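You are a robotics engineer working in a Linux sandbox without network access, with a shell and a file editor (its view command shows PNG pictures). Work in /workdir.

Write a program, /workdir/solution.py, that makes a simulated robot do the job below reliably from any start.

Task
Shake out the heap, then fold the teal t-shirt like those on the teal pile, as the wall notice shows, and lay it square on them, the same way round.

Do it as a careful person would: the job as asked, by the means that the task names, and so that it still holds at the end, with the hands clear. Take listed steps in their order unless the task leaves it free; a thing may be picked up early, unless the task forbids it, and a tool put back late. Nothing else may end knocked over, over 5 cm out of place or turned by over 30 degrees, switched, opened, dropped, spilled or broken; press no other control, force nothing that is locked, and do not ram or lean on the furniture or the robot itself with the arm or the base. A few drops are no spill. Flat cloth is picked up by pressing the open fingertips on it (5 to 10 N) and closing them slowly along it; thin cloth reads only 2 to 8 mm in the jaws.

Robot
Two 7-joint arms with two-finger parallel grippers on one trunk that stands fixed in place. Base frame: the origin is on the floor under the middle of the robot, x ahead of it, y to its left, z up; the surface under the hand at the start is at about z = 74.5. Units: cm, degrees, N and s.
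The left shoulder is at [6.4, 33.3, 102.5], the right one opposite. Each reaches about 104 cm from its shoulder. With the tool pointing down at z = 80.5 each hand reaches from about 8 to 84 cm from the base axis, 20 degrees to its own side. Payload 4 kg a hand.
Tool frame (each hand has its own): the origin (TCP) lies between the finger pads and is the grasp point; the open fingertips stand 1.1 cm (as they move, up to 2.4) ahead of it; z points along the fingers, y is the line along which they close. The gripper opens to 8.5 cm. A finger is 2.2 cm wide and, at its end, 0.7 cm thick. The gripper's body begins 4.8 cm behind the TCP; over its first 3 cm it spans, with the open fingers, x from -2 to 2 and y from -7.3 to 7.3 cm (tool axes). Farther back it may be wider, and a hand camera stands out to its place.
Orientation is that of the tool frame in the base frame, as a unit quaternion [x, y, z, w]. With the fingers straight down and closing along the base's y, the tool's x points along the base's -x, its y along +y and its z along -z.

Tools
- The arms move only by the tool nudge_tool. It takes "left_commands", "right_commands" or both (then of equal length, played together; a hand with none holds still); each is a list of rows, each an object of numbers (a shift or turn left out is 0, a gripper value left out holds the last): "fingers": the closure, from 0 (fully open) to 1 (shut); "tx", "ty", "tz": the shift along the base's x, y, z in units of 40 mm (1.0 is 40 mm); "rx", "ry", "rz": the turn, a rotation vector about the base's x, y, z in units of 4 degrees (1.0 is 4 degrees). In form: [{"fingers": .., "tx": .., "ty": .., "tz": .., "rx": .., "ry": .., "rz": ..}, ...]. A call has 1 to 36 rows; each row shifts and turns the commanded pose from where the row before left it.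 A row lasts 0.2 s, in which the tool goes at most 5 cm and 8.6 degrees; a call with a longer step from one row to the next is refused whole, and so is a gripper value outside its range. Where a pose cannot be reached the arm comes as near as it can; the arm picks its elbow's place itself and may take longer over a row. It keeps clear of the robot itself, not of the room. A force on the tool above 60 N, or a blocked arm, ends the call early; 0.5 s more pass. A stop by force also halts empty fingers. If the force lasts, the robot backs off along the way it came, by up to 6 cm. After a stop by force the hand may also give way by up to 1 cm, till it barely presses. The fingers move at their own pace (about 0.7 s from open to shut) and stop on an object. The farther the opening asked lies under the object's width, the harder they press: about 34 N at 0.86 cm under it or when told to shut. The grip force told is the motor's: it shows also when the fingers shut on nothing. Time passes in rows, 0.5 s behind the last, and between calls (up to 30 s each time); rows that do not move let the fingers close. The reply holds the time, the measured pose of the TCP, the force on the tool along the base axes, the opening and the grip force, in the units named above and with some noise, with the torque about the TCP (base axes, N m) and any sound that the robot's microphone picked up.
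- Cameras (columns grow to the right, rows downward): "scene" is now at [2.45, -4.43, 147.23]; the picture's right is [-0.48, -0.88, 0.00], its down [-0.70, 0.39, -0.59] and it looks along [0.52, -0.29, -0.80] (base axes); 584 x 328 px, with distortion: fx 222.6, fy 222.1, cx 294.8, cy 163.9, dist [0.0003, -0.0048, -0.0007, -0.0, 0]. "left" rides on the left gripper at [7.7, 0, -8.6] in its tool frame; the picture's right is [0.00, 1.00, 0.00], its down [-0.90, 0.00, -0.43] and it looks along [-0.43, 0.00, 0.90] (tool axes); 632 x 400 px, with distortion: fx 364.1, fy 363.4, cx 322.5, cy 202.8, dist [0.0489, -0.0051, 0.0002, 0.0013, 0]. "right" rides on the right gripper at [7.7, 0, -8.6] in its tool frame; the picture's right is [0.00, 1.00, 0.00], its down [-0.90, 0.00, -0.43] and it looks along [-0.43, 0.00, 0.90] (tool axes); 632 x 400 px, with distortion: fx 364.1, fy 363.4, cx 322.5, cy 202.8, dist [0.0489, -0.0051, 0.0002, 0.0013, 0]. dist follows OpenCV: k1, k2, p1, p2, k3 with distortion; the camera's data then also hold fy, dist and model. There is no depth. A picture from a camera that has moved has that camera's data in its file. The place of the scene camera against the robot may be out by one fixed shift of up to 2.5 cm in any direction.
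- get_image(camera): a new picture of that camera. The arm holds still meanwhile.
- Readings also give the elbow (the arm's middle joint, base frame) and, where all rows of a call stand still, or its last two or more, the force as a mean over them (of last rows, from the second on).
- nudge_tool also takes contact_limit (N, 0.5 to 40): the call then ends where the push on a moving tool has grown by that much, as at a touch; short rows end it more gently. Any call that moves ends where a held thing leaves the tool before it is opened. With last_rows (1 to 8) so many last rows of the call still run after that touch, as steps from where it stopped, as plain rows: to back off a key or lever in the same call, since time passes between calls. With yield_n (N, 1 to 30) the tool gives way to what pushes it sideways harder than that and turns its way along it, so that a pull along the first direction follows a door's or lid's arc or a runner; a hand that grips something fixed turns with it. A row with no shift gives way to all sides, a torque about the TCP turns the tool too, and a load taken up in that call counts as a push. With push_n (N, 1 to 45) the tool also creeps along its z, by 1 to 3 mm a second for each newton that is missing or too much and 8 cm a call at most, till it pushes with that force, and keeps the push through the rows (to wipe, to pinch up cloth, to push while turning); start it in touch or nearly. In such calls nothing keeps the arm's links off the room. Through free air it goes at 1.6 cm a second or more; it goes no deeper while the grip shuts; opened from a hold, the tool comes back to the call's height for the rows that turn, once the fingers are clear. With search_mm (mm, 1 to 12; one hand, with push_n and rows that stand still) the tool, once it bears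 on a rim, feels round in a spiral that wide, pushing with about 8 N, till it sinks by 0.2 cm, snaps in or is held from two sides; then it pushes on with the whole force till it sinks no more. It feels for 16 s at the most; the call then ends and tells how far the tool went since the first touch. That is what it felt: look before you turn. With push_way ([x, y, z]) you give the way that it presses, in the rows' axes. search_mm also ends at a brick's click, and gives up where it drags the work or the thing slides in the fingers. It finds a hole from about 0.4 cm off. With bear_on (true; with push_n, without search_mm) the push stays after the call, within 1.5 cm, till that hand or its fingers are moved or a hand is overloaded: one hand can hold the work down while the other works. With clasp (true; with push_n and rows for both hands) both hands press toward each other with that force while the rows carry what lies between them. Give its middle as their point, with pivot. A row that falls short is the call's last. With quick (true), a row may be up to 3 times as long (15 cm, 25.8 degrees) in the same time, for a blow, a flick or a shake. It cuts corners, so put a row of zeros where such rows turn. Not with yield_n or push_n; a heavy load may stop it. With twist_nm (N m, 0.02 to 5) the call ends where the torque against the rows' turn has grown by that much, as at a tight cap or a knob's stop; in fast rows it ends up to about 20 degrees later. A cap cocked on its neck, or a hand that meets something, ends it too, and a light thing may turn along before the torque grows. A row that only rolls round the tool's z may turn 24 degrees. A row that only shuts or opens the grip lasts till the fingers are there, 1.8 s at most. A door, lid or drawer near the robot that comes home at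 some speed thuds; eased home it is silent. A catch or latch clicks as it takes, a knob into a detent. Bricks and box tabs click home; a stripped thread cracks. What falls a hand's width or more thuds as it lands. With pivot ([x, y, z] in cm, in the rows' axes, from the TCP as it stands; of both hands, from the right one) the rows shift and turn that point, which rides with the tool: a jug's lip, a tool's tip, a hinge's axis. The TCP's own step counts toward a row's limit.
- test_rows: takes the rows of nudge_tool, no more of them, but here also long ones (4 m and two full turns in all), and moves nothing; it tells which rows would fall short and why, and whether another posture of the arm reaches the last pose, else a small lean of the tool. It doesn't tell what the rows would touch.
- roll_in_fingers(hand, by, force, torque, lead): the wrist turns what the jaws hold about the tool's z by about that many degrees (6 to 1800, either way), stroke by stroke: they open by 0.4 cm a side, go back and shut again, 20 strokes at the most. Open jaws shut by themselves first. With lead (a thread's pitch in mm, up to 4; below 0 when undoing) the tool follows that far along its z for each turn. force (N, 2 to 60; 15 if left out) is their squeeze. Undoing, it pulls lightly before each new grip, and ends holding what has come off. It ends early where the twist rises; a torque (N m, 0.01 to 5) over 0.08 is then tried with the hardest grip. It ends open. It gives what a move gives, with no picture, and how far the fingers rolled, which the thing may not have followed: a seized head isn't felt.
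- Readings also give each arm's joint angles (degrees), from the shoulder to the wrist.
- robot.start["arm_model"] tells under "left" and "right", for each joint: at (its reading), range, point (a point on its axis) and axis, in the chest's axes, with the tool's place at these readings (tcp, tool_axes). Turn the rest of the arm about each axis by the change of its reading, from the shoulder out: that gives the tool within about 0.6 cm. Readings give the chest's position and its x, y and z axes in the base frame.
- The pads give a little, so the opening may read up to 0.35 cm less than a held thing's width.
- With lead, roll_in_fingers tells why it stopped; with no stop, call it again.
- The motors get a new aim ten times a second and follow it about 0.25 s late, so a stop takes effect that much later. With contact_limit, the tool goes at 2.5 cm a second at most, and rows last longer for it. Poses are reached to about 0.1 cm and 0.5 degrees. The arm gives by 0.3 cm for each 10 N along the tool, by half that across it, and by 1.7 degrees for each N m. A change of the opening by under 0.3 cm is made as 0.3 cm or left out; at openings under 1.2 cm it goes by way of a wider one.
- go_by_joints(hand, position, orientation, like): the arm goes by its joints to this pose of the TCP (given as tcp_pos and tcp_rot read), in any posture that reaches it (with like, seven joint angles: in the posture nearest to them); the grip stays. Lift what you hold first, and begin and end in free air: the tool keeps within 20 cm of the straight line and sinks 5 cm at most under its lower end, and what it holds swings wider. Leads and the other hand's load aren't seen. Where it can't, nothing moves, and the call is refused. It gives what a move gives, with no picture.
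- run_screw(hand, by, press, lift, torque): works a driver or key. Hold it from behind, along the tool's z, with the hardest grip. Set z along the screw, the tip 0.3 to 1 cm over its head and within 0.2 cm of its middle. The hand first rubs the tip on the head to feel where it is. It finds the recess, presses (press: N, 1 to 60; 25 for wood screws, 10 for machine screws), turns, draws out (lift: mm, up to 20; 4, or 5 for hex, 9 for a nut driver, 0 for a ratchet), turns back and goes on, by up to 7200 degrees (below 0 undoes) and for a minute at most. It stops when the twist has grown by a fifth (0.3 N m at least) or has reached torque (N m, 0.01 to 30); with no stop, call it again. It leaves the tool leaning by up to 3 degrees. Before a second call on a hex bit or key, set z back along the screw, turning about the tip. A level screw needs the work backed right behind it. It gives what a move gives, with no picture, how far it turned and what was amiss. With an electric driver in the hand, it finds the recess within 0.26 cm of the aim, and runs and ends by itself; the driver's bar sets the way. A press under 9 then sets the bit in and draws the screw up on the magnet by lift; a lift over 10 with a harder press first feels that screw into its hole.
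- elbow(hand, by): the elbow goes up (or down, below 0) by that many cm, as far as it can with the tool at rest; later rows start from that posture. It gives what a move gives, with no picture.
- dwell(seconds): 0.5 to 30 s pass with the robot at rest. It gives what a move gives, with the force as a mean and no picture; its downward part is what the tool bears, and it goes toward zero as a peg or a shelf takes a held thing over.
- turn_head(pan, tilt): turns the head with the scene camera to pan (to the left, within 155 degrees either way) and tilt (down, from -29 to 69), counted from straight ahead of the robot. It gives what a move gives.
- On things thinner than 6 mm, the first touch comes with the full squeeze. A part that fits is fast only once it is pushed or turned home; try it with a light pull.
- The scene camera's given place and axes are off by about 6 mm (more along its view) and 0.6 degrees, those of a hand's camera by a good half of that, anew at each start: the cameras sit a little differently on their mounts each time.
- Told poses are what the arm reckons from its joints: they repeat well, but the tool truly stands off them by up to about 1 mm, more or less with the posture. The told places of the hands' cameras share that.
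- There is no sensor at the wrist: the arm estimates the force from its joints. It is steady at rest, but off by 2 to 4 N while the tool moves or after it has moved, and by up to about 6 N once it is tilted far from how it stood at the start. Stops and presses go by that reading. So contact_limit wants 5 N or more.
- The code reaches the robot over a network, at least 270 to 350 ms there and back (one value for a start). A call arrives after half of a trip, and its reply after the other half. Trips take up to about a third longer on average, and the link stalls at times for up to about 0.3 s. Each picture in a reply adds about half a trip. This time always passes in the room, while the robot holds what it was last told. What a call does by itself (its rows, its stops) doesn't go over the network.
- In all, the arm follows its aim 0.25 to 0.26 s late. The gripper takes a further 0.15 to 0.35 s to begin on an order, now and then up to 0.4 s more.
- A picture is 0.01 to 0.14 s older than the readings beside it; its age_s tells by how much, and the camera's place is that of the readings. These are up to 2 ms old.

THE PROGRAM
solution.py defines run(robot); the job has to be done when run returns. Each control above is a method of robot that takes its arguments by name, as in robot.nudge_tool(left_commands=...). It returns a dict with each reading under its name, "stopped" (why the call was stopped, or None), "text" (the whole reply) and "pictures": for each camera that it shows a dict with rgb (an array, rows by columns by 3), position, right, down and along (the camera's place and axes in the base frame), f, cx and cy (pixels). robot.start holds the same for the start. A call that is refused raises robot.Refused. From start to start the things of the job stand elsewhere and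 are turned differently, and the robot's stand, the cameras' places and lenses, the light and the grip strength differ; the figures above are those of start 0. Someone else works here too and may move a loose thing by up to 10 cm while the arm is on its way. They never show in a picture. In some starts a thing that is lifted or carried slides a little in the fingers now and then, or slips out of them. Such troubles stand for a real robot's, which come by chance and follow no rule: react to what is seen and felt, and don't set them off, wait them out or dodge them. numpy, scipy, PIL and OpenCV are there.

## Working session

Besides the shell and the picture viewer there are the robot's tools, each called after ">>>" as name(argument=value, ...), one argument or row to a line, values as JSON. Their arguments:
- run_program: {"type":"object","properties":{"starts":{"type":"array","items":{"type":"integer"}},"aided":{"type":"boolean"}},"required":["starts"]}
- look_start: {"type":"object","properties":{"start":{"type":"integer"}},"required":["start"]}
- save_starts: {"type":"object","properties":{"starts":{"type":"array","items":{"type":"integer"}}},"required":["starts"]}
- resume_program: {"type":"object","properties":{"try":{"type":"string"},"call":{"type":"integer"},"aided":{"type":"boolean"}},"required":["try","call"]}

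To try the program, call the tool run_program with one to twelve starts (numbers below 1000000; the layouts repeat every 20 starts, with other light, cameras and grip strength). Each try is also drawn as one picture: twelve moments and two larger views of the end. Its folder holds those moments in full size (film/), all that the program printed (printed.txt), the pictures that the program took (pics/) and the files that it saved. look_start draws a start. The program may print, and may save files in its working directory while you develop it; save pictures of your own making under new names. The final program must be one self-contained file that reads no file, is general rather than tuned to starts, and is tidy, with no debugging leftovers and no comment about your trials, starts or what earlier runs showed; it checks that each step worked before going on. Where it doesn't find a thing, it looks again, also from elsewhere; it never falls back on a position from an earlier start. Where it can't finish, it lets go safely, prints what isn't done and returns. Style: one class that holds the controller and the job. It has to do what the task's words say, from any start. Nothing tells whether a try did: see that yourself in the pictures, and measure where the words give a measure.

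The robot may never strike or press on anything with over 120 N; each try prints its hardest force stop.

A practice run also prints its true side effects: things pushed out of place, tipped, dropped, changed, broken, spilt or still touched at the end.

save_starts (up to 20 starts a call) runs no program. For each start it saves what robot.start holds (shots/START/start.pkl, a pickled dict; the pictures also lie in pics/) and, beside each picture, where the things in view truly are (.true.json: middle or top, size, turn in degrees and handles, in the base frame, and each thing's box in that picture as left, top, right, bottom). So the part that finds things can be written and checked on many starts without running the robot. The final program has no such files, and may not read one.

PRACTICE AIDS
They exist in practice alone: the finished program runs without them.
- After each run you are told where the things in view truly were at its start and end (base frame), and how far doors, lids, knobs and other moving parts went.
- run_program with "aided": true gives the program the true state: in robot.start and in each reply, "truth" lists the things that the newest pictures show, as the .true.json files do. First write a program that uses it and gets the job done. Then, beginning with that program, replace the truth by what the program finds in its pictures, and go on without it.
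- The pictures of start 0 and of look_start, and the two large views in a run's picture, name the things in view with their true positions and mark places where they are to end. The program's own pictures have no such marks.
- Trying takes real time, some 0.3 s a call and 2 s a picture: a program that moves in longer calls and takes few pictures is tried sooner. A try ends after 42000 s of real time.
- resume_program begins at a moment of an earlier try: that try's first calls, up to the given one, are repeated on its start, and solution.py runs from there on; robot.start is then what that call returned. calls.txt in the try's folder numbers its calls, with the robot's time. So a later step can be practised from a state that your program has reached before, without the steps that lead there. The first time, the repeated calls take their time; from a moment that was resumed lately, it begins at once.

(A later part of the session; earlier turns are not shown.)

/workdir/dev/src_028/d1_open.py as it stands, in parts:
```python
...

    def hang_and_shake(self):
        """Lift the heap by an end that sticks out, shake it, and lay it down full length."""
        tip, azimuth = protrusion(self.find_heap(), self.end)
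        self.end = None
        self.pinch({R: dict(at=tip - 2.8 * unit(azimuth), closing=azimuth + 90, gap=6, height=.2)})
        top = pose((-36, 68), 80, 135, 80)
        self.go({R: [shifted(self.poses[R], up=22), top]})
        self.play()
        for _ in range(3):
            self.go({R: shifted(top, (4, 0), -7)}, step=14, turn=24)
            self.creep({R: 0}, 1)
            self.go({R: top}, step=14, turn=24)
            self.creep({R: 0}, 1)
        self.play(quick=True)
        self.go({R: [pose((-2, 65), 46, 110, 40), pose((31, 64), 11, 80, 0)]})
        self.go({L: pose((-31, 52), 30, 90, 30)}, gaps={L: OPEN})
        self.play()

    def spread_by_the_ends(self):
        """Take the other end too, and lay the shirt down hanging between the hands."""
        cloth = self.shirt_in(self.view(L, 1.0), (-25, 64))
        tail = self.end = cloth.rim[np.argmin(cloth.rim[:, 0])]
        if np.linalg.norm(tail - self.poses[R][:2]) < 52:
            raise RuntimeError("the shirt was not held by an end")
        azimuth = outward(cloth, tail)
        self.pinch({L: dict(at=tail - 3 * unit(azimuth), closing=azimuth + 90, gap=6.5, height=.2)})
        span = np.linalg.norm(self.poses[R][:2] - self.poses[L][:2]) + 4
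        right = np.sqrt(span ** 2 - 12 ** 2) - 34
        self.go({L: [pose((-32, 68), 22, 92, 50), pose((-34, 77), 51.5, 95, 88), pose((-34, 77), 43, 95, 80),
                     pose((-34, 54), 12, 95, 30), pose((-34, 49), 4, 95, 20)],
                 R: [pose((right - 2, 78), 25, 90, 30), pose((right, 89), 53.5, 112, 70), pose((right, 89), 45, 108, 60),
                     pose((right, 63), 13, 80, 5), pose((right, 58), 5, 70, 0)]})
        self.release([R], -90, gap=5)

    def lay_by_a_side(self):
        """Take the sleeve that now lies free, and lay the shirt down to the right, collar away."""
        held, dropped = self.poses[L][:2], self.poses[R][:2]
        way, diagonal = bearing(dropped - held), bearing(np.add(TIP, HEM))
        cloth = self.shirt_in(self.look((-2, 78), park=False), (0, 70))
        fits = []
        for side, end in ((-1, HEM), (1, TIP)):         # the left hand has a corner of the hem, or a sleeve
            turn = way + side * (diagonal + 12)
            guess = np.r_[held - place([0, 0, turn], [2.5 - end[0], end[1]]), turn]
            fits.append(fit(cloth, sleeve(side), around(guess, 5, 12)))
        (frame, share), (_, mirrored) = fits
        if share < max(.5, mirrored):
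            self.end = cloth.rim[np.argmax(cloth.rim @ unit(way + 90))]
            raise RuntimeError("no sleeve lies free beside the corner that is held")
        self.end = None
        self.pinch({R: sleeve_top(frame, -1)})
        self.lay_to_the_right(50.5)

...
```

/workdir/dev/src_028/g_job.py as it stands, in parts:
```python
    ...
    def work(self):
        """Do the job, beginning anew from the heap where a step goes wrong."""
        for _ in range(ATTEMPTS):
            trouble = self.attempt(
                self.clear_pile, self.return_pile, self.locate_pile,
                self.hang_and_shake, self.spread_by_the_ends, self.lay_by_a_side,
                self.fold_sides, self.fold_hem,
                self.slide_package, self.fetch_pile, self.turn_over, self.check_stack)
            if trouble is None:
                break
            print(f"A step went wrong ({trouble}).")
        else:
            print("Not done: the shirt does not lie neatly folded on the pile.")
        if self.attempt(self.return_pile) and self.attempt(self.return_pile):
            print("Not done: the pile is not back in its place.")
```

>>> run_program(
  starts=[16,17,18,19,20,21,22,23,26,28,32,33],
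  aided=true,
)

```text
start 16: the program ran to its end; ended at 363 s after 116 calls; force stops 0; side effects: shop tee is still touched; picture: runs/028_start16/film.png
truly, at the start (base frame, cm): teal t-shirt middle [58.8, -46.5, 78.9], its own corners (two of the hem, then the upper outer ends) [[66.0, -52.5, 74.9], [56.7, -47.0, 74.7], [73.4, -43.2, 75.7], [59.5, -55.5, 74.6]], the middle of its top edge [53.3, -36.5, 75.0], 12% lying open
truly, at the end (base frame, cm): teal t-shirt middle [45.6, -32.5, 76.5], its own corners (two of the hem, then the upper outer ends) [[56.5, -9.8, 75.2], [58.7, -44.9, 74.7], [27.4, -58.0, 77.1], [60.6, -11.6, 78.6]], the middle of its top edge [47.6, -33.5, 78.0], 32% lying open

start 17: the program ran to its end; ended at 215 s after 73 calls; force stops 0; side effects: none; picture: runs/028_start17/film.png
truly, at the start (base frame, cm): teal t-shirt middle [58.8, -46.5, 78.9], its own corners (two of the hem, then the upper outer ends) [[66.0, -52.5, 74.9], [56.7, -47.0, 74.7], [73.4, -43.2, 75.7], [59.5, -55.5, 74.6]], the middle of its top edge [53.3, -36.5, 75.0], 12% lying open
truly, at the end (base frame, cm): teal t-shirt middle [48.3, -38.0, 75.5], its own corners (two of the hem, then the upper outer ends) [[28.3, -58.9, 77.4], [41.8, -37.4, 76.1], [63.2, -8.4, 75.1], [65.5, -59.8, 74.6]], the middle of its top edge [67.3, -23.2, 74.7], 46% lying open

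start 18: the program ran to its end; ended at 277 s after 95 calls; force stops 0; side effects: shop pile was pushed out of place; picture: runs/028_start18/film.png
truly, at the start (base frame, cm): teal t-shirt middle [60.8, -42.1, 78.9], its own corners (two of the hem, then the upper outer ends) [[53.6, -36.0, 74.9], [62.9, -41.5, 74.7], [46.3, -45.3, 75.7], [60.2, -33.0, 74.6]], the middle of its top edge [66.3, -52.1, 75.0], 12% lying open
truly, at the end (base frame, cm): teal t-shirt middle [14.7, -92.5, 79.8], its own corners (two of the hem, then the upper outer ends) [[31.0, -98.2, 74.7], [17.4, -105.5, 79.0], [14.6, -99.8, 81.3], [9.4, -92.7, 78.5]], the middle of its top edge [16.9, -111.1, 78.6], 29% lying open

start 19: the program ran to its end; ended at 224 s after 82 calls; force stops 0; side effects: none; picture: runs/028_start19/film.png
truly, at the start (base frame, cm): teal t-shirt middle [60.8, -42.1, 78.9], its own corners (two of the hem, then the upper outer ends) [[53.6, -36.0, 74.9], [62.9, -41.5, 74.7], [46.3, -45.3, 75.7], [60.2, -33.0, 74.6]], the middle of its top edge [66.3, -52.1, 75.0], 12% lying open
truly, at the end (base frame, cm): teal t-shirt middle [65.3, -55.3, 75.5], its own corners (two of the hem, then the upper outer ends) [[28.9, -44.3, 74.7], [52.9, -23.0, 76.1], [77.4, -64.2, 77.6], [53.9, -83.3, 74.6]], the middle of its top edge [80.7, -68.4, 74.7], 62% lying open

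start 20: the program ran to its end; ended at 350 s after 119 calls; force stops 0; side effects: none; picture: runs/028_start20/film.png
truly, at the start (base frame, cm): teal t-shirt middle [60.8, -42.1, 78.9], its own corners (two of the hem, then the upper outer ends) [[53.6, -36.0, 74.9], [62.9, -41.5, 74.7], [46.3, -45.3, 75.7], [60.2, -33.0, 74.6]], the middle of its top edge [66.3, -52.1, 75.0], 12% lying open
truly, at the end (base frame, cm): teal t-shirt middle [6.7, -99.0, 79.8], its own corners (two of the hem, then the upper outer ends) [[24.6, -104.8, 79.0], [5.7, -115.2, 78.8], [10.2, -102.9, 80.1], [1.0, -107.0, 80.4]], the middle of its top edge [18.8, -110.8, 78.6], 28% lying open

start 21: the program ran to its end; ended at 207 s after 68 calls; force stops 0; side effects: none; picture: runs/028_start21/film.png
truly, at the start (base frame, cm): teal t-shirt middle [58.8, -46.5, 78.9], its own corners (two of the hem, then the upper outer ends) [[66.0, -52.5, 74.9], [56.7, -47.0, 74.7], [73.4, -43.2, 75.7], [59.5, -55.5, 74.6]], the middle of its top edge [53.3, -36.5, 75.0], 12% lying open
truly, at the end (base frame, cm): teal t-shirt middle [54.4, -60.4, 75.1], its own corners (two of the hem, then the upper outer ends) [[77.8, -74.0, 76.3], [53.0, -86.3, 76.1], [28.0, -46.8, 75.9], [80.8, -35.0, 74.8]], the middle of its top edge [43.7, -34.5, 74.7], 73% lying open

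start 22: the program ran to its end; ended at 216 s after 75 calls; force stops 0; side effects: shop tee is still touched; picture: runs/028_start22/film.png
truly, at the start (base frame, cm): teal t-shirt middle [58.8, -46.5, 78.9], its own corners (two of the hem, then the upper outer ends) [[66.0, -52.5, 74.9], [56.7, -47.0, 74.7], [73.4, -43.2, 75.7], [59.5, -55.5, 74.6]], the middle of its top edge [53.3, -36.5, 75.0], 12% lying open
truly, at the end (base frame, cm): teal t-shirt middle [44.1, -41.4, 75.6], its own corners (two of the hem, then the upper outer ends) [[47.8, -58.5, 76.1], [19.9, -61.9, 77.1], [49.5, -66.8, 75.0], [58.0, -9.8, 77.9]], the middle of its top edge [67.8, -36.0, 74.7], 55% lying open

start 23: the program ran to its end; ended at 312 s after 100 calls; force stops 0; side effects: none; picture: runs/028_start23/film.png
truly, at the start (base frame, cm): teal t-shirt middle [60.8, -42.1, 78.9], its own corners (two of the hem, then the upper outer ends) [[53.6, -36.0, 74.9], [62.9, -41.5, 74.7], [46.3, -45.3, 75.7], [60.2, -33.0, 74.6]], the middle of its top edge [66.3, -52.1, 75.0], 12% lying open
truly, at the end (base frame, cm): teal t-shirt middle [40.1, -47.2, 76.4], its own corners (two of the hem, then the upper outer ends) [[65.6, -37.5, 75.9], [55.3, -40.1, 79.2], [15.0, -64.3, 75.8], [57.2, -31.0, 76.2]], the middle of its top edge [35.2, -50.2, 78.5], 30% lying open; folded teal t-shirt middle [12.8, -87.9, 77.4], turned -135.0 degrees; folded teal t-shirt middle [13.4, -88.1, 75.4], turned -138.0 degrees

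start 26: the program ran to its end; ended at 264 s after 94 calls; force stops 0; side effects: none; picture: runs/028_start26/film.png
truly, at the start (base frame, cm): teal t-shirt middle [60.8, -42.1, 78.9], its own corners (two of the hem, then the upper outer ends) [[53.6, -36.0, 74.9], [62.9, -41.5, 74.7], [46.3, -45.3, 75.7], [60.2, -33.0, 74.6]], the middle of its top edge [66.3, -52.1, 75.0], 12% lying open
truly, at the end (base frame, cm): teal t-shirt middle [20.0, -98.3, 80.0], its own corners (two of the hem, then the upper outer ends) [[29.9, -94.2, 79.5], [29.3, -102.1, 78.5], [24.2, -103.6, 80.9], [19.2, -103.1, 78.5]], the middle of its top edge [36.0, -109.7, 78.6], 30% lying open

start 28: the program ran to its end; ended at 331 s after 101 calls; force stops 0; side effects: shop tee is still touched; picture: runs/028_start28/film.png
truly, at the start (base frame, cm): teal t-shirt middle [60.8, -42.1, 78.9], its own corners (two of the hem, then the upper outer ends) [[53.6, -36.0, 74.9], [62.9, -41.5, 74.7], [46.3, -45.3, 75.7], [60.2, -33.0, 74.6]], the middle of its top edge [66.3, -52.1, 75.0], 12% lying open
truly, at the end (base frame, cm): teal t-shirt middle [50.1, -44.1, 75.4], its own corners (two of the hem, then the upper outer ends) [[58.0, -56.8, 76.3], [15.7, -63.1, 74.7], [60.1, -70.8, 74.6], [59.3, -7.4, 74.9]], the middle of its top edge [73.1, -41.0, 74.9], 57% lying open

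start 32: the program ran to its end; ended at 239 s after 82 calls; force stops 0; side effects: none; picture: runs/028_start32/film.png
truly, at the start (base frame, cm): teal t-shirt middle [60.8, -42.1, 78.9], its own corners (two of the hem, then the upper outer ends) [[53.6, -36.0, 74.9], [62.9, -41.5, 74.7], [46.3, -45.3, 75.7], [60.2, -33.0, 74.6]], the middle of its top edge [66.3, -52.1, 75.0], 12% lying open
truly, at the end (base frame, cm): teal t-shirt middle [43.0, -51.4, 76.7], its own corners (two of the hem, then the upper outer ends) [[42.9, -47.7, 74.7], [48.9, -32.0, 74.6], [58.5, -40.6, 75.6], [26.1, -59.5, 75.0]], the middle of its top edge [42.5, -55.8, 75.6], 27% lying open; folded teal t-shirt middle [19.5, -93.9, 77.4], turned -156.0 degrees; folded teal t-shirt middle [20.5, -93.3, 75.4], turned -158.0 degrees

start 33: the program ran to its end; ended at 371 s after 115 calls; force stops 0; side effects: none; picture: runs/028_start33/film.png
truly, at the start (base frame, cm): teal t-shirt middle [58.8, -46.5, 78.9], its own corners (two of the hem, then the upper outer ends) [[66.0, -52.5, 74.9], [56.7, -47.0, 74.7], [73.4, -43.2, 75.7], [59.5, -55.5, 74.6]], the middle of its top edge [53.3, -36.5, 75.0], 12% lying open
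truly, at the end (base frame, cm): teal t-shirt middle [57.3, -64.6, 75.6], its own corners (two of the hem, then the upper outer ends) [[26.2, -48.1, 75.3], [51.1, -31.0, 74.7], [78.7, -61.2, 74.6], [50.3, -84.9, 77.6]], the middle of its top edge [67.9, -75.4, 74.7], 66% lying open
```

```bash
cd /workdir/runs; for d in 028_*; do echo "##### $d"; grep -E "^==|went wrong|Not done|ERROR|LATE|side -?1|^\{" $d/log.txt | tr '\n' '|' | sed 's/== //g; s/clear_pile|return_pile|//g; s/hang_and_shake/HANG/g; s/spread_by_the_ends/SPR/g; s/lay_by_a_side/LBS/g; s/lay_to_the_right/LTR/g; s/find_side|  *//g; s/A step went wrong//g' | fold -w 230; echo; done
```

```text
##### 028_start16
{'TIP_BITE': 2.5}|HANG|SPR|LBS|LTR|side -1 flat True printed 0 tucked 0.0 slack 0.1|fold_left_side|side 1 flat True printed 0 tucked 1.1 slack 1.6|fold_right_side|LTR|side -1 flat True printed 0 tucked 1.0 slack 2.5|fold_left_side
|side 1 flat False printed 0 tucked 0.4 slack 2.5|LTR|side -1 flat False printed 0 tucked 0 slack 2.5|LTR|side -1 flat True printed 109 tucked 0 slack 2.5|LTR|side -1 flat False printed 0 tucked 3.7 slack 2.5|LTR|let_go| (fold sid
es: the shirt does not come to lie flat).|HANG|SPR|LBS|let_go|let_go| (lay by a side: no sleeve lies free beside the corner that is held).|Not done: the shirt does not lie neatly folded on the pile.|return_pile|
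##### 028_start17
{'FLIP_TOP': 14, 'SIDE_Z': (1.6, 2.4), 'SIDE_OPEN': 1.6}|HANG|SPR|LBS|LTR|side -1 flat True printed 3 tucked 0 slack 0.8|fold_left_side|side 1 flat True printed 0 tucked 0.9 slack 2.5|fold_right_side|fold_hem|let_go|let_go| (fold 
hem: the sides are not folded in neatly).|HANG|SPR|LBS|let_go| (lay by a side: no sleeve lies free beside the corner that is held).|Not done: the shirt does not lie neatly folded on the pile.|return_pile|
##### 028_start18
{'FLIP_ROLL': 50, 'FLIP_HEIGHT': 6, 'FLIP_TIMING': (0.15, 0.45, 0.8, 1, 1)}|HANG|SPR|LBS|LTR|side -1 flat True printed 0 tucked 0.2 slack 1.9|fold_left_side|side 1 flat True printed 0 tucked 1.0 slack 2.5|fold_right_side|fold_hem|
slide_package|fetch_pile|turn_over|check_stack|return_pile|
##### 028_start19
{'FLIP_CORNER': 0, 'FLIP_ROLL': 0, 'TIP_BITE': 2.5}|HANG|SPR|LBS|let_go| (lay by a side: the fingers did not get hold of the cloth).|HANG|SPR|LBS|LTR|side -1 flat True printed 0 tucked 0 slack 2.5|fold_left_side|find_side|let_go|l
et_go| (fold sides: the shirt does not lie open).|Not done: the shirt does not lie neatly folded on the pile.|return_pile|
##### 028_start20
{}|HANG|SPR|LBS|LTR|side -1 flat True printed 0 tucked 0.4 slack 0.0|fold_left_side|side 1 flat True printed 0 tucked 0.2 slack 0.0|fold_right_side|LTR|side -1 flat True printed 0 tucked 0.2 slack 1.3|fold_left_side|side 1 flat Tr
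ue printed 0 tucked 0 slack 1.9|fold_right_side|fold_hem|slide_package|fetch_pile|turn_over|check_stack|return_pile|
##### 028_start21
{'FLIP_TOP': 14, 'TIP_BITE': 2.5}|HANG|SPR|LBS|LTR|side -1 flat True printed 0 tucked 0.3 slack 2.1|fold_left_side|find_side|let_go|let_go| (fold sides: the shirt does not lie open).|HANG|SPR|LBS|LTR|find_side|let_go| (fold sides:
 the shirt does not lie open).|Not done: the shirt does not lie neatly folded on the pile.|return_pile|
##### 028_start22
{'FLIP_ROLL': 50, 'FLIP_HEIGHT': 6, 'FLIP_TIMING': (0.15, 0.45, 0.8, 1, 1), 'SIDE_Z': (1.6, 2.4), 'SIDE_OPEN': 1.6}|HANG|SPR|LBS|LTR|side -1 flat True printed 0 tucked 0.1 slack 0.0|fold_left_side|side 1 flat True printed 0 tucked
 1.3 slack 1.0|fold_right_side|fold_hem|let_go|let_go| (fold hem: the sides are not folded in neatly).|HANG|SPR|LBS|let_go|let_go| (lay by a side: no sleeve lies free beside the corner that is held).|Not done: the shirt does not l
ie neatly folded on the pile.|return_pile|
##### 028_start23
{'FLIP_CORNER': 0, 'FLIP_ROLL': 0}|HANG|SPR|LBS|LTR|side -1 flat False printed 5 tucked 0 slack 2.5|LTR|side -1 flat True printed 110 tucked 0 slack 2.5|LTR|side -1 flat True printed 4 tucked 0.1 slack 2.5|fold_left_side|side 1 fl
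at False printed 0 tucked 0.7 slack 2.5|LTR|side -1 flat False printed 4 tucked 0 slack 2.5|LTR|side -1 flat False printed 52 tucked 2.2 slack 2.5|LTR|let_go| (fold sides: the shirt does not come to lie flat).|HANG|SPR|let_go| (sp
read by the ends: the shirt was not held by an end).|Not done: the shirt does not lie neatly folded on the pile.|return_pile|
##### 028_start26
{'FLIP_ROLL': 50, 'FLIP_HEIGHT': 6, 'FLIP_TIMING': (0.15, 0.45, 0.8, 1, 1)}|HANG|SPR|LBS|LTR|side -1 flat True printed 0 tucked 0 slack 0.1|fold_left_side|side 1 flat True printed 0 tucked 0.4 slack 0.0|fold_right_side|fold_hem|sl
ide_package|fetch_pile|turn_over|check_stack|return_pile|
##### 028_start28
{'SIDE_Z': (1.6, 2.4), 'SIDE_OPEN': 1.6}|HANG|SPR|LBS|LTR|side -1 flat False printed 0 tucked 0.2 slack 2.5|LTR|side -1 flat True printed 112 tucked 2.5 slack 2.5|LTR|side -1 flat False printed 0 tucked 0.5 slack 0.0|LTR|side -1 f
lat False printed 74 tucked 1.3 slack 2.5|LTR|side -1 flat True printed 0 tucked 3.1 slack 2.5|fold_left_side|side 1 flat False printed 0 tucked 0.2 slack 2.5|LTR|let_go| (fold sides: the shirt does not come to lie flat).|HANG|SPR
|LBS|let_go|let_go| (lay by a side: no sleeve lies free beside the corner that is held).|Not done: the shirt does not lie neatly folded on the pile.|return_pile|
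##### 028_start32
{}|HANG|SPR|LBS|LTR|side -1 flat True printed 0 tucked 0 slack 0.0|fold_left_side|side 1 flat True printed 0 tucked 1.1 slack 0.0|fold_right_side|LTR|side -1 flat True printed 0 tucked 0.3 slack 0.0|fold_left_side|find_side|let_go
|let_go| (fold sides: the shirt does not lie open).|HANG|SPR|let_go| (spread by the ends: the shirt was not held by an end).|Not done: the shirt does not lie neatly folded on the pile.|return_pile|
##### 028_start33
{'FLIP_TOP': 14, 'TIP_BITE': 2.5}|HANG|SPR|LBS|LTR|side -1 flat False printed 0 tucked 0.2 slack 2.5|LTR|side -1 flat False printed 109 tucked 0 slack 2.5|LTR|side -1 flat False printed 0 tucked 1.3 slack 2.5|LTR|side -1 flat Fals
e printed 72 tucked 2.6 slack 2.5|LTR|side -1 flat False printed 0 tucked 1.5 slack 2.5|LTR|let_go| (fold sides: the shirt does not come to lie flat).|HANG|SPR|LBS|LTR|side -1 flat False printed 0 tucked 0 slack 2.5|LTR|side -1 fl
at False printed 108 tucked 0 slack 2.5|LTR|find_side|LATE|
```

```bash
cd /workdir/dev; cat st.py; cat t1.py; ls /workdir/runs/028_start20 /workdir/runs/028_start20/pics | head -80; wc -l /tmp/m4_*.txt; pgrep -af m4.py
```

```text
"""st.py: groups of pictures per step.  groups(run) -> list of (step, attempt, [file numbers], lines)"""
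from v2 import *
import re
def groups(run):
    fs=sorted(f for f in glob.glob(f'/workdir/runs/{run}/pics/*.png') if not os.path.basename(f).startswith('000'))
    out=[];k=0;step=None;att=0;cur=None
    for l in open(f'/workdir/runs/{run}/log.txt'):
        if l.startswith('== '):
            step=l.split()[1]; cur=None
            if step=='hang_and_shake': att+=1
        elif re.match(r'#\d+ pic',l):
            if k>=len(fs): break
            n=os.path.basename(fs[k])[:-4];k+=1
            if cur is None: cur=types.SimpleNamespace(step=step,att=att,pics=[],fits=[],lines=[],grips=[],run=run); out.append(cur)
            cur.pics.append(n); cur.lines.append(l)
        elif l.startswith('   fit') or l.startswith('   box'):
            if out: out[-1].fits.append(l.strip())
        elif l.startswith('   grips'):
            if out: out[-1].grips+= [g[1] for g in eval(l[9:])]
            cur=None
        elif 'pinch' in l or 'push' in l: cur=None
    return out
def view(g,h=.4): return x.merged([x.top_view(pic(g.run,n),8.5,h) for n in g.pics if 'scene' not in n])
def frames(g): return [np.array(re.search(r'\[([^\]]*)\]',f).group(1).split(),float) for f in g.fits]
from st import *
step=sys.argv[1]; runs=sys.argv[2:]; ims=[]
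for r in runs:
    for g in groups(r):
        if g.step==step:
            side=-1 if step!='fold_right_side' else 1
            pts=[]
            F=frames(g)
            if step in('lay_face_down','fold_right_side') and len(F)>=2: pts=[x.place(F[0],x.flank(side)[0]),x.place(F[1],x.sleeve(side)[0])]
            if step=='lay_by_a_side' and F: pts=[x.place(F[0],x.sleeve(-1)[0])]
            if g.grips: pts.append(np.array(g.grips))
            ims.append(draw(view(g),(-48,48,40,120),pts,sc=1,label=f"{r[9:]}.{g.att} "+' '.join(f.split()[-1] for f in g.fits)))
sheet(ims[int(os.environ.get('A',0)):int(os.environ.get('B',20))],4); print(len(ims))
/workdir/runs/028_start20:
calls.txt
end.json
film
film.png
log.txt
pics
printed.txt
solution.py

/workdir/runs/028_start20/pics:
000_left.json
000_left.png
000_right.json
000_right.png
000_scene.json
000_scene.png
004_right.json
004_right.png
009_right.json
009_right.png
015_right.json
015_right.png
024_left.json
024_left.png
033_right.json
033_right.png
041_right.json
041_right.png
043_right.json
043_right.png
046_right.json
046_right.png
055_right.json
055_right.png
057_right.json
057_right.png
060_right.json
060_right.png
070_right.json
070_right.png
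072_right.json
072_right.png
074_right.json
074_right.png
082_right.json
082_right.png
085_right.json
085_right.png
087_right.json
087_right.png
093_right.json
093_right.png
096_right.json
096_right.png
098_right.json
098_right.png
104_right.json
104_right.png
109_right.json
109_right.png
111_right.json
111_right.png
117_right.json
117_right.png
121_right.json
121_right.png
123_right.json
123_right.png
133_left.json
133_left.png
134_right.json
134_right.png
136_left.json
136_left.png
137_scene.json
137_scene.png
139_right.json
139_right.png
142_right.json
  349 /tmp/m4_1.txt
  259 /tmp/m4_2.txt
  608 total
```

```bash
cd /workdir/runs; cut -c1-260 028_start20/log.txt | head -210
```

```text
begin 01:18:19
{}
== clear_pile
== return_pile
#2[8.1|28] look<find_pile(26) L[-28.  38.  16.] F[1 0 2] g8.53 q59,31,23,91,-19,46,22 R[59.9 71.1 51. ] F[ 0 -2 -1] g8.53 q-90,29,8,28,-13,101,46
#3 pic right shirt [[-12.4, 63.4, 0.4], [-15.1, 73.8, 0.2], [-0.7, 64.8, 1.2], [-19.2, 65.9, 0.1]] neck [-10.   83.7   0.5] open 0.12 top 14.4
#4[10.6] joints left like[39. 30. -8. 91.  8. 46. 22.] q[46. 30.  4. 90. -5. 44. 10.] None
#5[13.6] joints right like[-99.  29. -18.  28.  18. 101.  46.] q[-99.  30. -21.  28.   7. 100.  40.] None
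   fit find_pile [65.9 76.8 -5.3] 0.91
== hang_and_shake
#6[18.3|63] look<find_heap(15) R[-9.8 69.1 50.9] F[-1  0  1] g8.53 q-25,21,-46,47,34,102,-50
#7 pic right
#8[20.5] joints left like[39. 30. -8. 90.  8. 44. 10.] q[40. 31. -6. 90.  3. 44.  3.] None
#9[23.4] joints right like[-11.  16. -18.  47.  18. 102. -50.] q[-14.  18. -23.  48.  23.  99. -45.] None
#10[24.7|84] look<find_heap(1) R[-11.4  67.9  51.1] F[0 0 2] g8.53
#11 pic right
   grips [('r', [-1.1, 68.5], [0.0, 0.0, 147.0])]
#12[29.1|146] pinch<hang_and_shake(14) R[-1.1 68.5 -0.4] F[ 0 -1  9] g6.09 q-34,45,-24,103,28,37,7
#13[31.3|348] pinch<hang_and_shake(6) R[-0.9 68.7  1.4] F[1 1 0] g0.67
#14[36.0|759] hang_and_shake<attempt(18) R[-36.  68.  80.] F[-1 -1  3] g0.63 q-4,16,-36,43,44,49,-27
#15[41.2|1041] hang_and_shake<attempt(12) R[-36.   68.   80.1] F[-1 -1  3] g0.63 q-2,16,-33,44,43,49,-28
#16[47.2|1383] hang_and_shake<attempt(25) L[-31.   52.1  30. ] F[-1 -1  1] g8.53 q38,34,-5,63,2,53,2 R[31. 64. 11.] F[ 1  1 -1] g0.63 q-52,23,15,113,-8,45,17
== spread_by_the_ends
#17 pic left shirt [[-27.4, 64.6, 0.2], [-3.4, 69.9, 2.3], [29.9, 61.7, 10.7], [-12.3, 69.0, 0.1]] neck [13.8 59.   0.2] open 0.25 top 14.8 pile [65.7 76.2 -4. ] [65.8 76.6 -7. ]
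   grips [('l', [-24.9, 65.1], [30.0, 26.0, 41.0])]
#18[50.9|1599] pinch<spread_by_the_ends(11) L[-24.2  65.8   0.3] F[ 1 -1  3] g6.55 q28,83,-34,28,-5,52,70
#19[52.0|1658] bear<pinch(1) L[-24.2  65.8   0.3] F[ 1 -2  7] g6.59
#20[55.9|1875] pinch<spread_by_the_ends(6) L[-23.9  65.9   1.6] F[1 0 0] g0.36
== lay_by_a_side
#21[61.1|2184] look<lay_by_a_side(21) L[-34.1  59.5  19.5] F[1 1 1] g0.32 q42,43,4,75,-7,20,5 R[23.8 69.2 20.7] F[-1  0 -1] g0.63 q-69,9,-13,115,-8,40,13
#22[66.9|2519] look<lay_by_a_side(21) L[-34.   49.    3.9] F[1 0 1] g0.32 q42,50,5,78,-8,32,6 R[-2.  72.  51.1] F[-3  1  0] g8.48 q-29,14,-24,52,18,96,-34
#23 pic right shirt [[-34.2, 44.9, 5.0], [-9.8, 72.8, 0.2], [23.5, 53.8, 0.7], [-12.0, 83.9, 0.1]] neck [21.1 73.1  0.2] open 0.38 top 6.8
   fit lay_by_a_side [-21.   26.3 -41.8] 0.69
   fit lay_by_a_side [41.  53.9 88.9] 0.31
   grips [('r', [-7.0, 85.4], [5.0, 9.0, 63.0])]
#24[71.4|2762] pinch<lay_by_a_side(14) R[-6.8 86.1 -0. ] F[0 0 9] g5.56 q-22,57,-12,70,24,50,-70
#25[74.2|2934] pinch<lay_by_a_side(6) R[-6.6 86.   1.3] F[ 0  0 -2] g0.36
== lay_to_the_right
== find_side
#26[82.5|3415] look<find_side(33) L[-2.8 55.3 20.9] F[0 1 0] g0.32 q65,45,3,61,-2,40,-4 R[  5.8 104.7  24.1] F[-1 -1  1] g0.36 q-47,42,-23,69,30,32,-25
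#27[90.0|3653] look<find_side(33) L[-28.1  38.1  16.1] F[1 1 0] g4.56 q45,30,2,90,-4,44,9 R[-16.1  56.4  51. ] F[ 0 -1  0] g8.48 q-6,16,-42,52,33,106,-67
#28 pic right shirt [[17.4, 50.6, 1.1], [-21.1, 50.2, 1.1], [-33.8, 102.0, 0.1], [24.1, 103.6, 1.0]] neck [  0.5 114.1   0.2] open 0.87 top 3.5
#29[92.7|3664] look<find_side(6) R[ 0.2 76.9 51. ] F[-2 -3  0] g8.48
#30 pic right
#31[95.7|3676] look<find_side(6) R[-17.8  98.7  50.9] F[-2 -1  3] g8.48
#32 pic right
   fit find_side [ 3.6 52.2  3.1] 0.98
   fit find_side [ 0.3 50.5 -1.2] 0.91
   side -1 flat True printed 0 tucked 0.4 slack 0.0
== fold_left_side
   grips [('l', [-20.3, 53.4], [-1.0, 10.0, 93.0]), ('r', [-34.3, 101.0], [-3.0, 48.0, 93.0])]
#33[100.2|3718] pinch<take_side(14) L[-20.3  54.1   0.2] F[-1  0  7] g4.56 q53,67,7,45,-6,58,-6 R[-34.4 101.9   0.9] F[ 0 -3  8] g4.51 q0,84,-8,26,61,44,-76
#34[103.6|3888] pinch<take_side(6) L[-20.2  54.    1. ] F[-1  1  0] g0.23 R[-34.  101.8   1.7] F[-1 -1  2] g0.23
#35[109.6|4156] fold_left_side<fold_sides(21) L[14.5 56.  59.8] F[ 3  0 -1] g0.23 q74,38,-1,30,0,44,1 R[ 30.  101.   74.5] F[-2 -3  2] g0.23 q-70,28,-43,28,28,57,-4
#36[115.3|4395] fold_left_side<fold_sides(20) L[-31.4  56.1   3.5] F[0 1 0] g0.23 q43,59,4,59,-6,42,7 R[-40.4 104.5  11.8] F[-1 -1  2] g0.23 q-5,77,-18,26,59,33,-52
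== find_side
#37[124.0|4598] look<find_side(35) L[-28.  38.  16.] F[1 0 1] g2.16 q46,30,4,90,-6,44,10 R[ 2.1 54.9 50.8] F[-1  0  2] g8.53 q-56,-13,-37,76,0,94,-27
#38 pic right shirt [[11.1, 49.4, 0.2], [-20.6, 53.2, 1.2], [-10.5, 102.7, 1.7], [26.1, 100.3, 0.9]] neck [ -7.9 113.    0.2] open 0.79 top 3.8
#39[127.5|4611] look<find_side(6) R[-11.8  77.1  51. ] F[-1 -2  1] g8.53
#40 pic right
#41[131.0|4622] look<find_side(6) R[ 7.9 96.9 50.9] F[0 1 3] g8.53
#42 pic right
#43[133.2] joints left like[39. 30. -8. 90.  8. 44. 10.] q[39. 31. -7. 90.  3. 44.  3.] None
#44[136.5] joints right like[-39.  34. -18.  27.  18.  87. -20.] q[-40.  35. -18.  27.  17.  84. -13.] None
   fit find_side [-13.3  52.1  -5.7] 0.97
   fit find_side [-10.2  50.6  -2.4] 0.92
   side 1 flat True printed 0 tucked 0.2 slack 0.0
== fold_right_side
   fold_line fold_right_side [-28.4  53.7  -3.1] 0.57
   grips [('l', [11.5, 52.2], [8.0, 17.0, 64.0]), ('r', [21.0, 102.6], [3.0, 10.0, 73.0])]
#45[140.4|4675] pinch<take_side(14) L[12.  53.1  0.4] F[0 0 6] g4.60 q72,74,-7,31,10,55,-6 R[ 21.2 103.3  -0. ] F[0 0 5] g5.52 q-48,72,-11,34,15,66,-22
#46[143.6|4816] pinch<take_side(6) L[11.9 52.9  1.1] F[0 0 0] g0.23 R[ 21.3 103.2   0.9] F[ 1  0 -1] g0.32
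== lay_to_the_right
== find_side
#47[152.4|5207] look<find_side(35) L[-6.  55.3 23.8] F[1 1 0] g0.23 q58,42,-8,63,10,41,-11 R[  2.4 105.9  27.4] F[-1 -2  2] g0.27 q-41,41,-16,66,21,31,-19
#48[160.8|5368] look<find_side(34) L[-27.8  37.9  16. ] F[0 2 1] g4.51 q37,31,-10,90,6,44,1 R[-16.2  56.5  51. ] F[-1 -1  0] g8.53 q-1,16,-33,52,30,105,-65
#49 pic right shirt [[18.0, 51.1, 0.2], [-24.6, 55.7, 0.2], [-34.5, 104.9, 0.1], [27.4, 104.7, 0.1]] neck [  0.8 115.9   0.2] open 0.89 top 4.9
#50[164.3|5379] look<find_side(6) R[ 0.1 76.7 51.1] F[1 0 3] g8.53
#51 pic right
#52[167.8|5391] look<find_side(6) R[-17.5  99.   51. ] F[-1 -2  2] g8.53
#53 pic right
   fit find_side [-0.2 54.6 -1.3] 0.89
   fit find_side [-2.  52.7 -2.9] 0.9
   side -1 flat True printed 0 tucked 0.2 slack 1.3
== fold_left_side
   grips [('l', [-24.5, 57.7], [0.0, 10.0, 89.0]), ('r', [-35.3, 103.9], [-8.0, 51.0, 99.0])]
#54[172.3|5431] pinch<take_side(14) L[-24.5  58.5   0.2] F[1 0 7] g4.51 q46,74,-6,28,6,66,-3 R[-35.5 104.7   0.9] F[-3 -1  7] g4.51 q1,85,4,27,54,34,-76
#55[175.1|5590] pinch<take_side(6) L[-24.5  58.2   1. ] F[1 1 0] g0.23 R[-35.2 104.6   1.7] F[ 0 -2  4] g0.32
#56[181.1|5851] fold_left_side<fold_sides(21) L[13.4 55.9 58.9] F[ 2  2 -1] g0.23 q70,39,-11,30,11,46,-4 R[ 27.5 100.3  73.7] F[ 1 -3  1] g0.32 q-63,26,-29,27,19,60,-2
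#57[186.2|6070] fold_left_side<fold_sides(21) L[-31.4  56.    3.5] F[0 2 1] g0.23 q39,59,-6,59,6,42,0 R[-40.4 103.5  11.3] F[-1 -1 -1] g0.32 q-3,76,-12,26,49,34,-48
== find_side
#58[194.9|6329] look<find_side(35) L[-28.1  38.   16.1] F[0 1 1] g2.25 q38,31,-8,90,5,45,2 R[ 2.1 55.2 51.5] F[-1  1  2] g8.48 q-45,-11,-32,74,4,95,-31
#59 pic right shirt [[8.8, 52.0, 0.2], [-20.4, 53.6, 2.6], [-8.3, 102.5, 2.3], [26.0, 99.3, 1.2]] neck [ -7.6 113.7   0.2] open 0.74 top 3.9
#60[197.6|6339] look<find_side(6) R[-12.   76.9  51. ] F[ 2 -1  0] g8.48
#61 pic right
#62[200.6|6350] look<find_side(6) R[ 8.1 97.1 51. ] F[-1 -2 -1] g8.48
#63 pic right
#64[203.2] joints right like[-39.  34. -18.  26.  18.  86. -17.] q[-40.  35. -18.  26.  17.  84. -13.] None
   fit find_side [-16.3  55.5 -10.2] 0.89
   fit find_side [-11.3  50.2  -3.3] 0.95
   side 1 flat True printed 0 tucked 0 slack 1.9
== fold_right_side
   fold_line fold_right_side [-28.4  57.7  -4.5] 0.85
   grips [('l', [8.4, 53.6], [9.0, 16.0, 60.0]), ('r', [27.7, 98.6], [2.0, 10.0, 80.0])]
#65[207.2|6403] pinch<take_side(14) L[ 9.  54.4  0.4] F[1 0 6] g4.56 q68,74,-11,31,10,55,1 R[27.8 99.3  0.1] F[ 0 -1  7] g4.51 q-56,65,-12,50,14,56,-10
#66[210.2|6546] pinch<take_side(6) L[ 8.9 54.3  1.2] F[1 0 0] g0.23 R[28.  99.2  1.1] F[-1  0  0] g0.21
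== fold_hem
#67[218.5|6834] look<fold_hem(36) L[-28.  38.  16.] F[0 1 0] g2.25 q36,31,-12,90,7,44,0 R[-12.   96.9  50.9] F[-1 -1  0] g8.53 q-15,38,-5,28,21,74,-31
#68 pic right shirt [[-9.3, 53.2, 1.6], [-20.4, 53.5, 2.5], [-9.8, 102.7, 1.3], [-20.6, 101.8, 2.0]] neck [ -6.9 114.    0.2] open 0.51 top 3.7
#69[221.3|6844] look<fold_hem(5) R[-12.1  77.   51.1] F[ 0 -1  0] g8.53
#70 pic right
#71[223.8|6855] look<fold_hem(5) R[-12.   57.   50.9] F[-1 -1  0] g8.53
#72 pic right
   box fold_hem [-11.9  84.4  -3. ] [29.23, 63.48]
   fold_line <genexpr> [-29.2  53.5  -5.1] 0.31
   fold_line <genexpr> [ 0.5 51.9 -3.7] 0.97
   grips [('l', [-26.9, 56.8], [1.0, 10.0, 176.0]), ('r', [-1.4, 53.7], [0.0, 6.0, 176.0])]
#73[228.7|6908] pinch<fold_hem(16) L[-26.9  57.    0.5] F[ 0 -1  7] g4.03 q48,71,11,34,-12,65,-82 R[-1.4 53.6  0.1] F[ 1 -1 10] g4.07 q-4,32,-2,132,26,13,18
#74[230.8|7023] pinch<fold_hem(6) L[-26.7  56.8   1.9] F[1 0 0] g0.21 R[-1.2 53.9  1.9] F[0 1 0] g0.27
== slide_package
#75[237.1|7335] look<find_package(24) L[-26.   74.1   3.1] F[1 1 0] g2.21 q48,78,10,27,-14,35,-82 R[ 0.2 74.   3. ] F[ 2  1 -1] g2.21 q-30,56,-7,68,0,75,66
#76[243.1|7455] look<find_package(24) L[-28.   37.9  16. ] F[0 1 0] g2.21 q33,32,-16,90,10,45,-2 R[-11.9  60.   51.1] F[ 0 -1  0] g8.53 q13,10,3,57,17,99,-51
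#77 pic right shirt [[-5.5, 75.9, 3.5], [-21.5, 76.1, 3.6], [-14.4, 69.3, 1.1], [-25.2, 67.9, 1.1]] neck [-12.5  81.1   0.2] open 0.28 top 4.8
#78[246.2] joints right like[ -1.  10. -18.  57.  18.  99. -51.] q[  0.  10. -15.  56.  21. 100. -54.] None
   box find_package [-14.5  66.3  -2. ] [30.14, 34.22]
#79[250.0|7513] slide_package<attempt(13) L[-25.   54.9   1.2] F[0 0 6] g1.89 q43,61,-10,60,14,42,-8 R[-22.8  74.2   1.3] F[ 2 -1  7] g2.04 q1,51,-6,82,30,40,-74
== fetch_pile
#80[254.5|7655] look<find_package(17) L[-28.   37.9  15.7] F[0 1 0] g1.89 q33,32,-16,90,12,44,-3 R[-22.4  66.4  50.6] F[-1  0  1] g8.53 q8,29,-13,30,27,105,-52
#81 pic right shirt [[-13.9, 83.2, 3.4], [-31.1, 81.0, 3.1], [-22.3, 75.2, 1.0], [-32.6, 71.8, 1.1]] neck [-22.1  87.1   0.2] open 0.29 top 4.7
   box find_package [-21.5  71.9   8. ] [30.51, 34.37]
#82[259.9|7672] look<find_pile(19) R[65.9 70.8 50.9] F[ 0 -3 -1] g8.53 q-90,31,26,30,-29,95,55
#83 pic right
#84[264.2] joints right like[-104.   30.  -18.   30.   18.   95.   55.] q[-106.   33.  -28.   28.    9.   94.   44.] None
   fit find_pile [65.7 76.7 -5.6] 0.89
#85[269.1|7702] push_pile<move_pile(20) R[81.4 76.6 -0.3] F[ 1 -2  0] g8.53 q-90,76,2,27,15,64,-55
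#86[273.8|7729] push_pile<move_pile(19) R[34.8 81.3 -0.9] F[-1  0  0] g8.53 q-68,53,-12,81,13,48,-69
#87[277.3|7738] look<find_pile(13) R[16.9 69.3 51.1] F[0 0 1] g8.53 q-76,1,-34,67,0,90,-2
#88 pic right
   fit find_pile [17.3 74.8 15.2] 0.81
#89[283.3|7755] push_pile<move_pile(22) R[30.3 75.2 -0.8] F[0 1 0] g8.53 q-66,46,-11,97,13,38,-73
#90[287.6|7769] look<find_pile(13) R[11.  68.6 50.9] F[ 0 -1  0] g8.53 q-62,1,-31,67,4,90,-14
#91 pic right
   fit find_pile [11.6 74.3 14.8] 0.82
== turn_over
#92[290.8|7779] look<turn_over(7) R[-21.7  65.8  50.9] F[1 0 2] g8.53
#93 pic right
#94[294.8] joints right like[  7.  28. -18.  30.  18. 109. -58.] q[  9.  28. -11.  31.  26. 106. -52.] None
   grips [('l', [-31.7, 56.1], [5.0, 24.0, 145.0]), ('r', [-35.5, 76.8], [13.0, 27.0, 102.0])]
#95[298.7|7832] pinch<turn_over(14) L[-32.2  56.6   1. ] F[-1 -1  6] g5.52 q36,61,-4,63,-7,34,-43 R[-35.8  77.7   1. ] F[-1 -2  7] g5.61 q15,76,-1,30,33,74,-58
#96[299.8|7872] bear<pinch(1) L[-32.4  56.5   0.6] F[-2 -2  9] g5.65
#97[300.9|7913] bear<pinch(1) R[-36.   77.7   0.8] F[-2 -1 11] g5.65
#98[301.9|7962] bear<pinch(1) L[-32.2  56.6   0.1] F[-3  0  6] g5.67
#99[303.6|8027] bear<pinch(1) L[-32.1  56.6  -0.3] F[-3  0  7] g5.67
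#100[304.6|8063] bear<pinch(1) L[-32.1  56.6  -0.4] F[-4 -1  9] g5.71
#101[307.5|8186] pinch<turn_over(6) L[-31.6  56.6   0.9] F[1 2 3] g0.71 R[-35.   77.9   1.7] F[-1 -1 -1] g0.67
#102 pic left shirt [[-14.5, 83.4, 3.5], [-31.4, 80.0, 3.5], [-22.5, 75.0, 1.0], [-32.8, 71.6, 1.0]] neck [-22.3  87.1   0.2] open 0.28 top 4.7
#103 pic right
#104[313.9|8539] turn_over<attempt(16) L[23.9 63.8  6.6] F[0 2 1] g0.67 q68,80,-23,31,9,18,12 R[21.7 84.9  6.8] F[2 0 2] g0.63 q-109,94,-81,77,26,57,7
#105 pic left shirt [[-3.0, 84.9, 4.5], [18.6, 87.2, 4.5], [9.5, 77.7, 5.7], [19.7, 77.9, 6.4]] neck [ 4.7 88.2  4.1] open 0.26 top 10.2 pile [11.5 73.7 16. ] [11.7 73.8 14. ]
#106 pic scene
== check_stack
#107[321.6|8719] look<check_stack(25) L[-27.9  37.9  15.9] F[2 0 0] g2.16 q38,31,-9,90,6,44,2 R[11.8 68.4 51. ] F[ 1 -1  2] g8.48 q-105,12,-93,67,21,93,-26
#108 pic right shirt [[-3.0, 84.9, 4.5], [18.4, 87.5, 4.3], [9.5, 77.7, 5.6], [19.7, 78.1, 6.0]] neck [ 4.7 88.2  4.1] open 0.28 top 9.1
#109[327.9] joints right like[-49.   0. -18.  67.  18.  93. -26.] q[-61.   0. -28.  67.   3.  90. -12.] None
#110[329.8|8741] attempt(4) R[21.6 68.3 39. ] F[-1  0  2] g8.48
#111 pic right shirt [[-3.0, 84.9, 4.5], [18.4, 87.5, 4.3], [9.5, 77.7, 5.6], [19.7, 78.1, 6.0]] neck [ 4.7 88.2  4.1] open 0.28 top 9.1 pile [11.5 73.7 16. ] [11.7 73.8 14. ]
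#112[332.3|8748] attempt(5) R[ 1.5 68.3 39. ] F[ 1 -1  2] g8.48
#113 pic right
== return_pile
#114[334.6|8755] look<find_pile(4) R[11.7 68.3 51. ] F[-2  0  0] g8.48
#115 pic right shirt [[-3.0, 84.9, 4.5], [18.4, 87.5, 4.3], [9.5, 77.7, 5.6], [19.7, 78.1, 6.0]] neck [ 4.7 88.2  4.1] open 0.28 top 9.1
   fit find_pile [11.  74.2 15.2] 0.7
#116[340.2|8821] push_pile<move_pile(19) R[ 3.1 74.9 -0.3] F[-1 -1 -2] g8.48 q-10,50,8,90,18,48,-120
#117[345.0|8980] push_pile<move_pile(19) R[48.4 80.9 -0.3] F[2 0 1] g8.48 q-58,55,10,78,17,44,-89
#118[349.2|9003] look<find_pile(16) R[65.8 70.7 50.9] F[ 0 -2  0] g8.48 q-104,31,-20,29,3,93,46
#119 pic right shirt [[56.7, 91.5, 4.5], [77.4, 85.5, 4.3], [65.5, 80.0, 5.6], [75.0, 76.4, 5.9]] neck [65.1 91.6  4.1] open 0.28 top 9.1
   fit find_pile [65.1 76.  -6.4] 0.71
```

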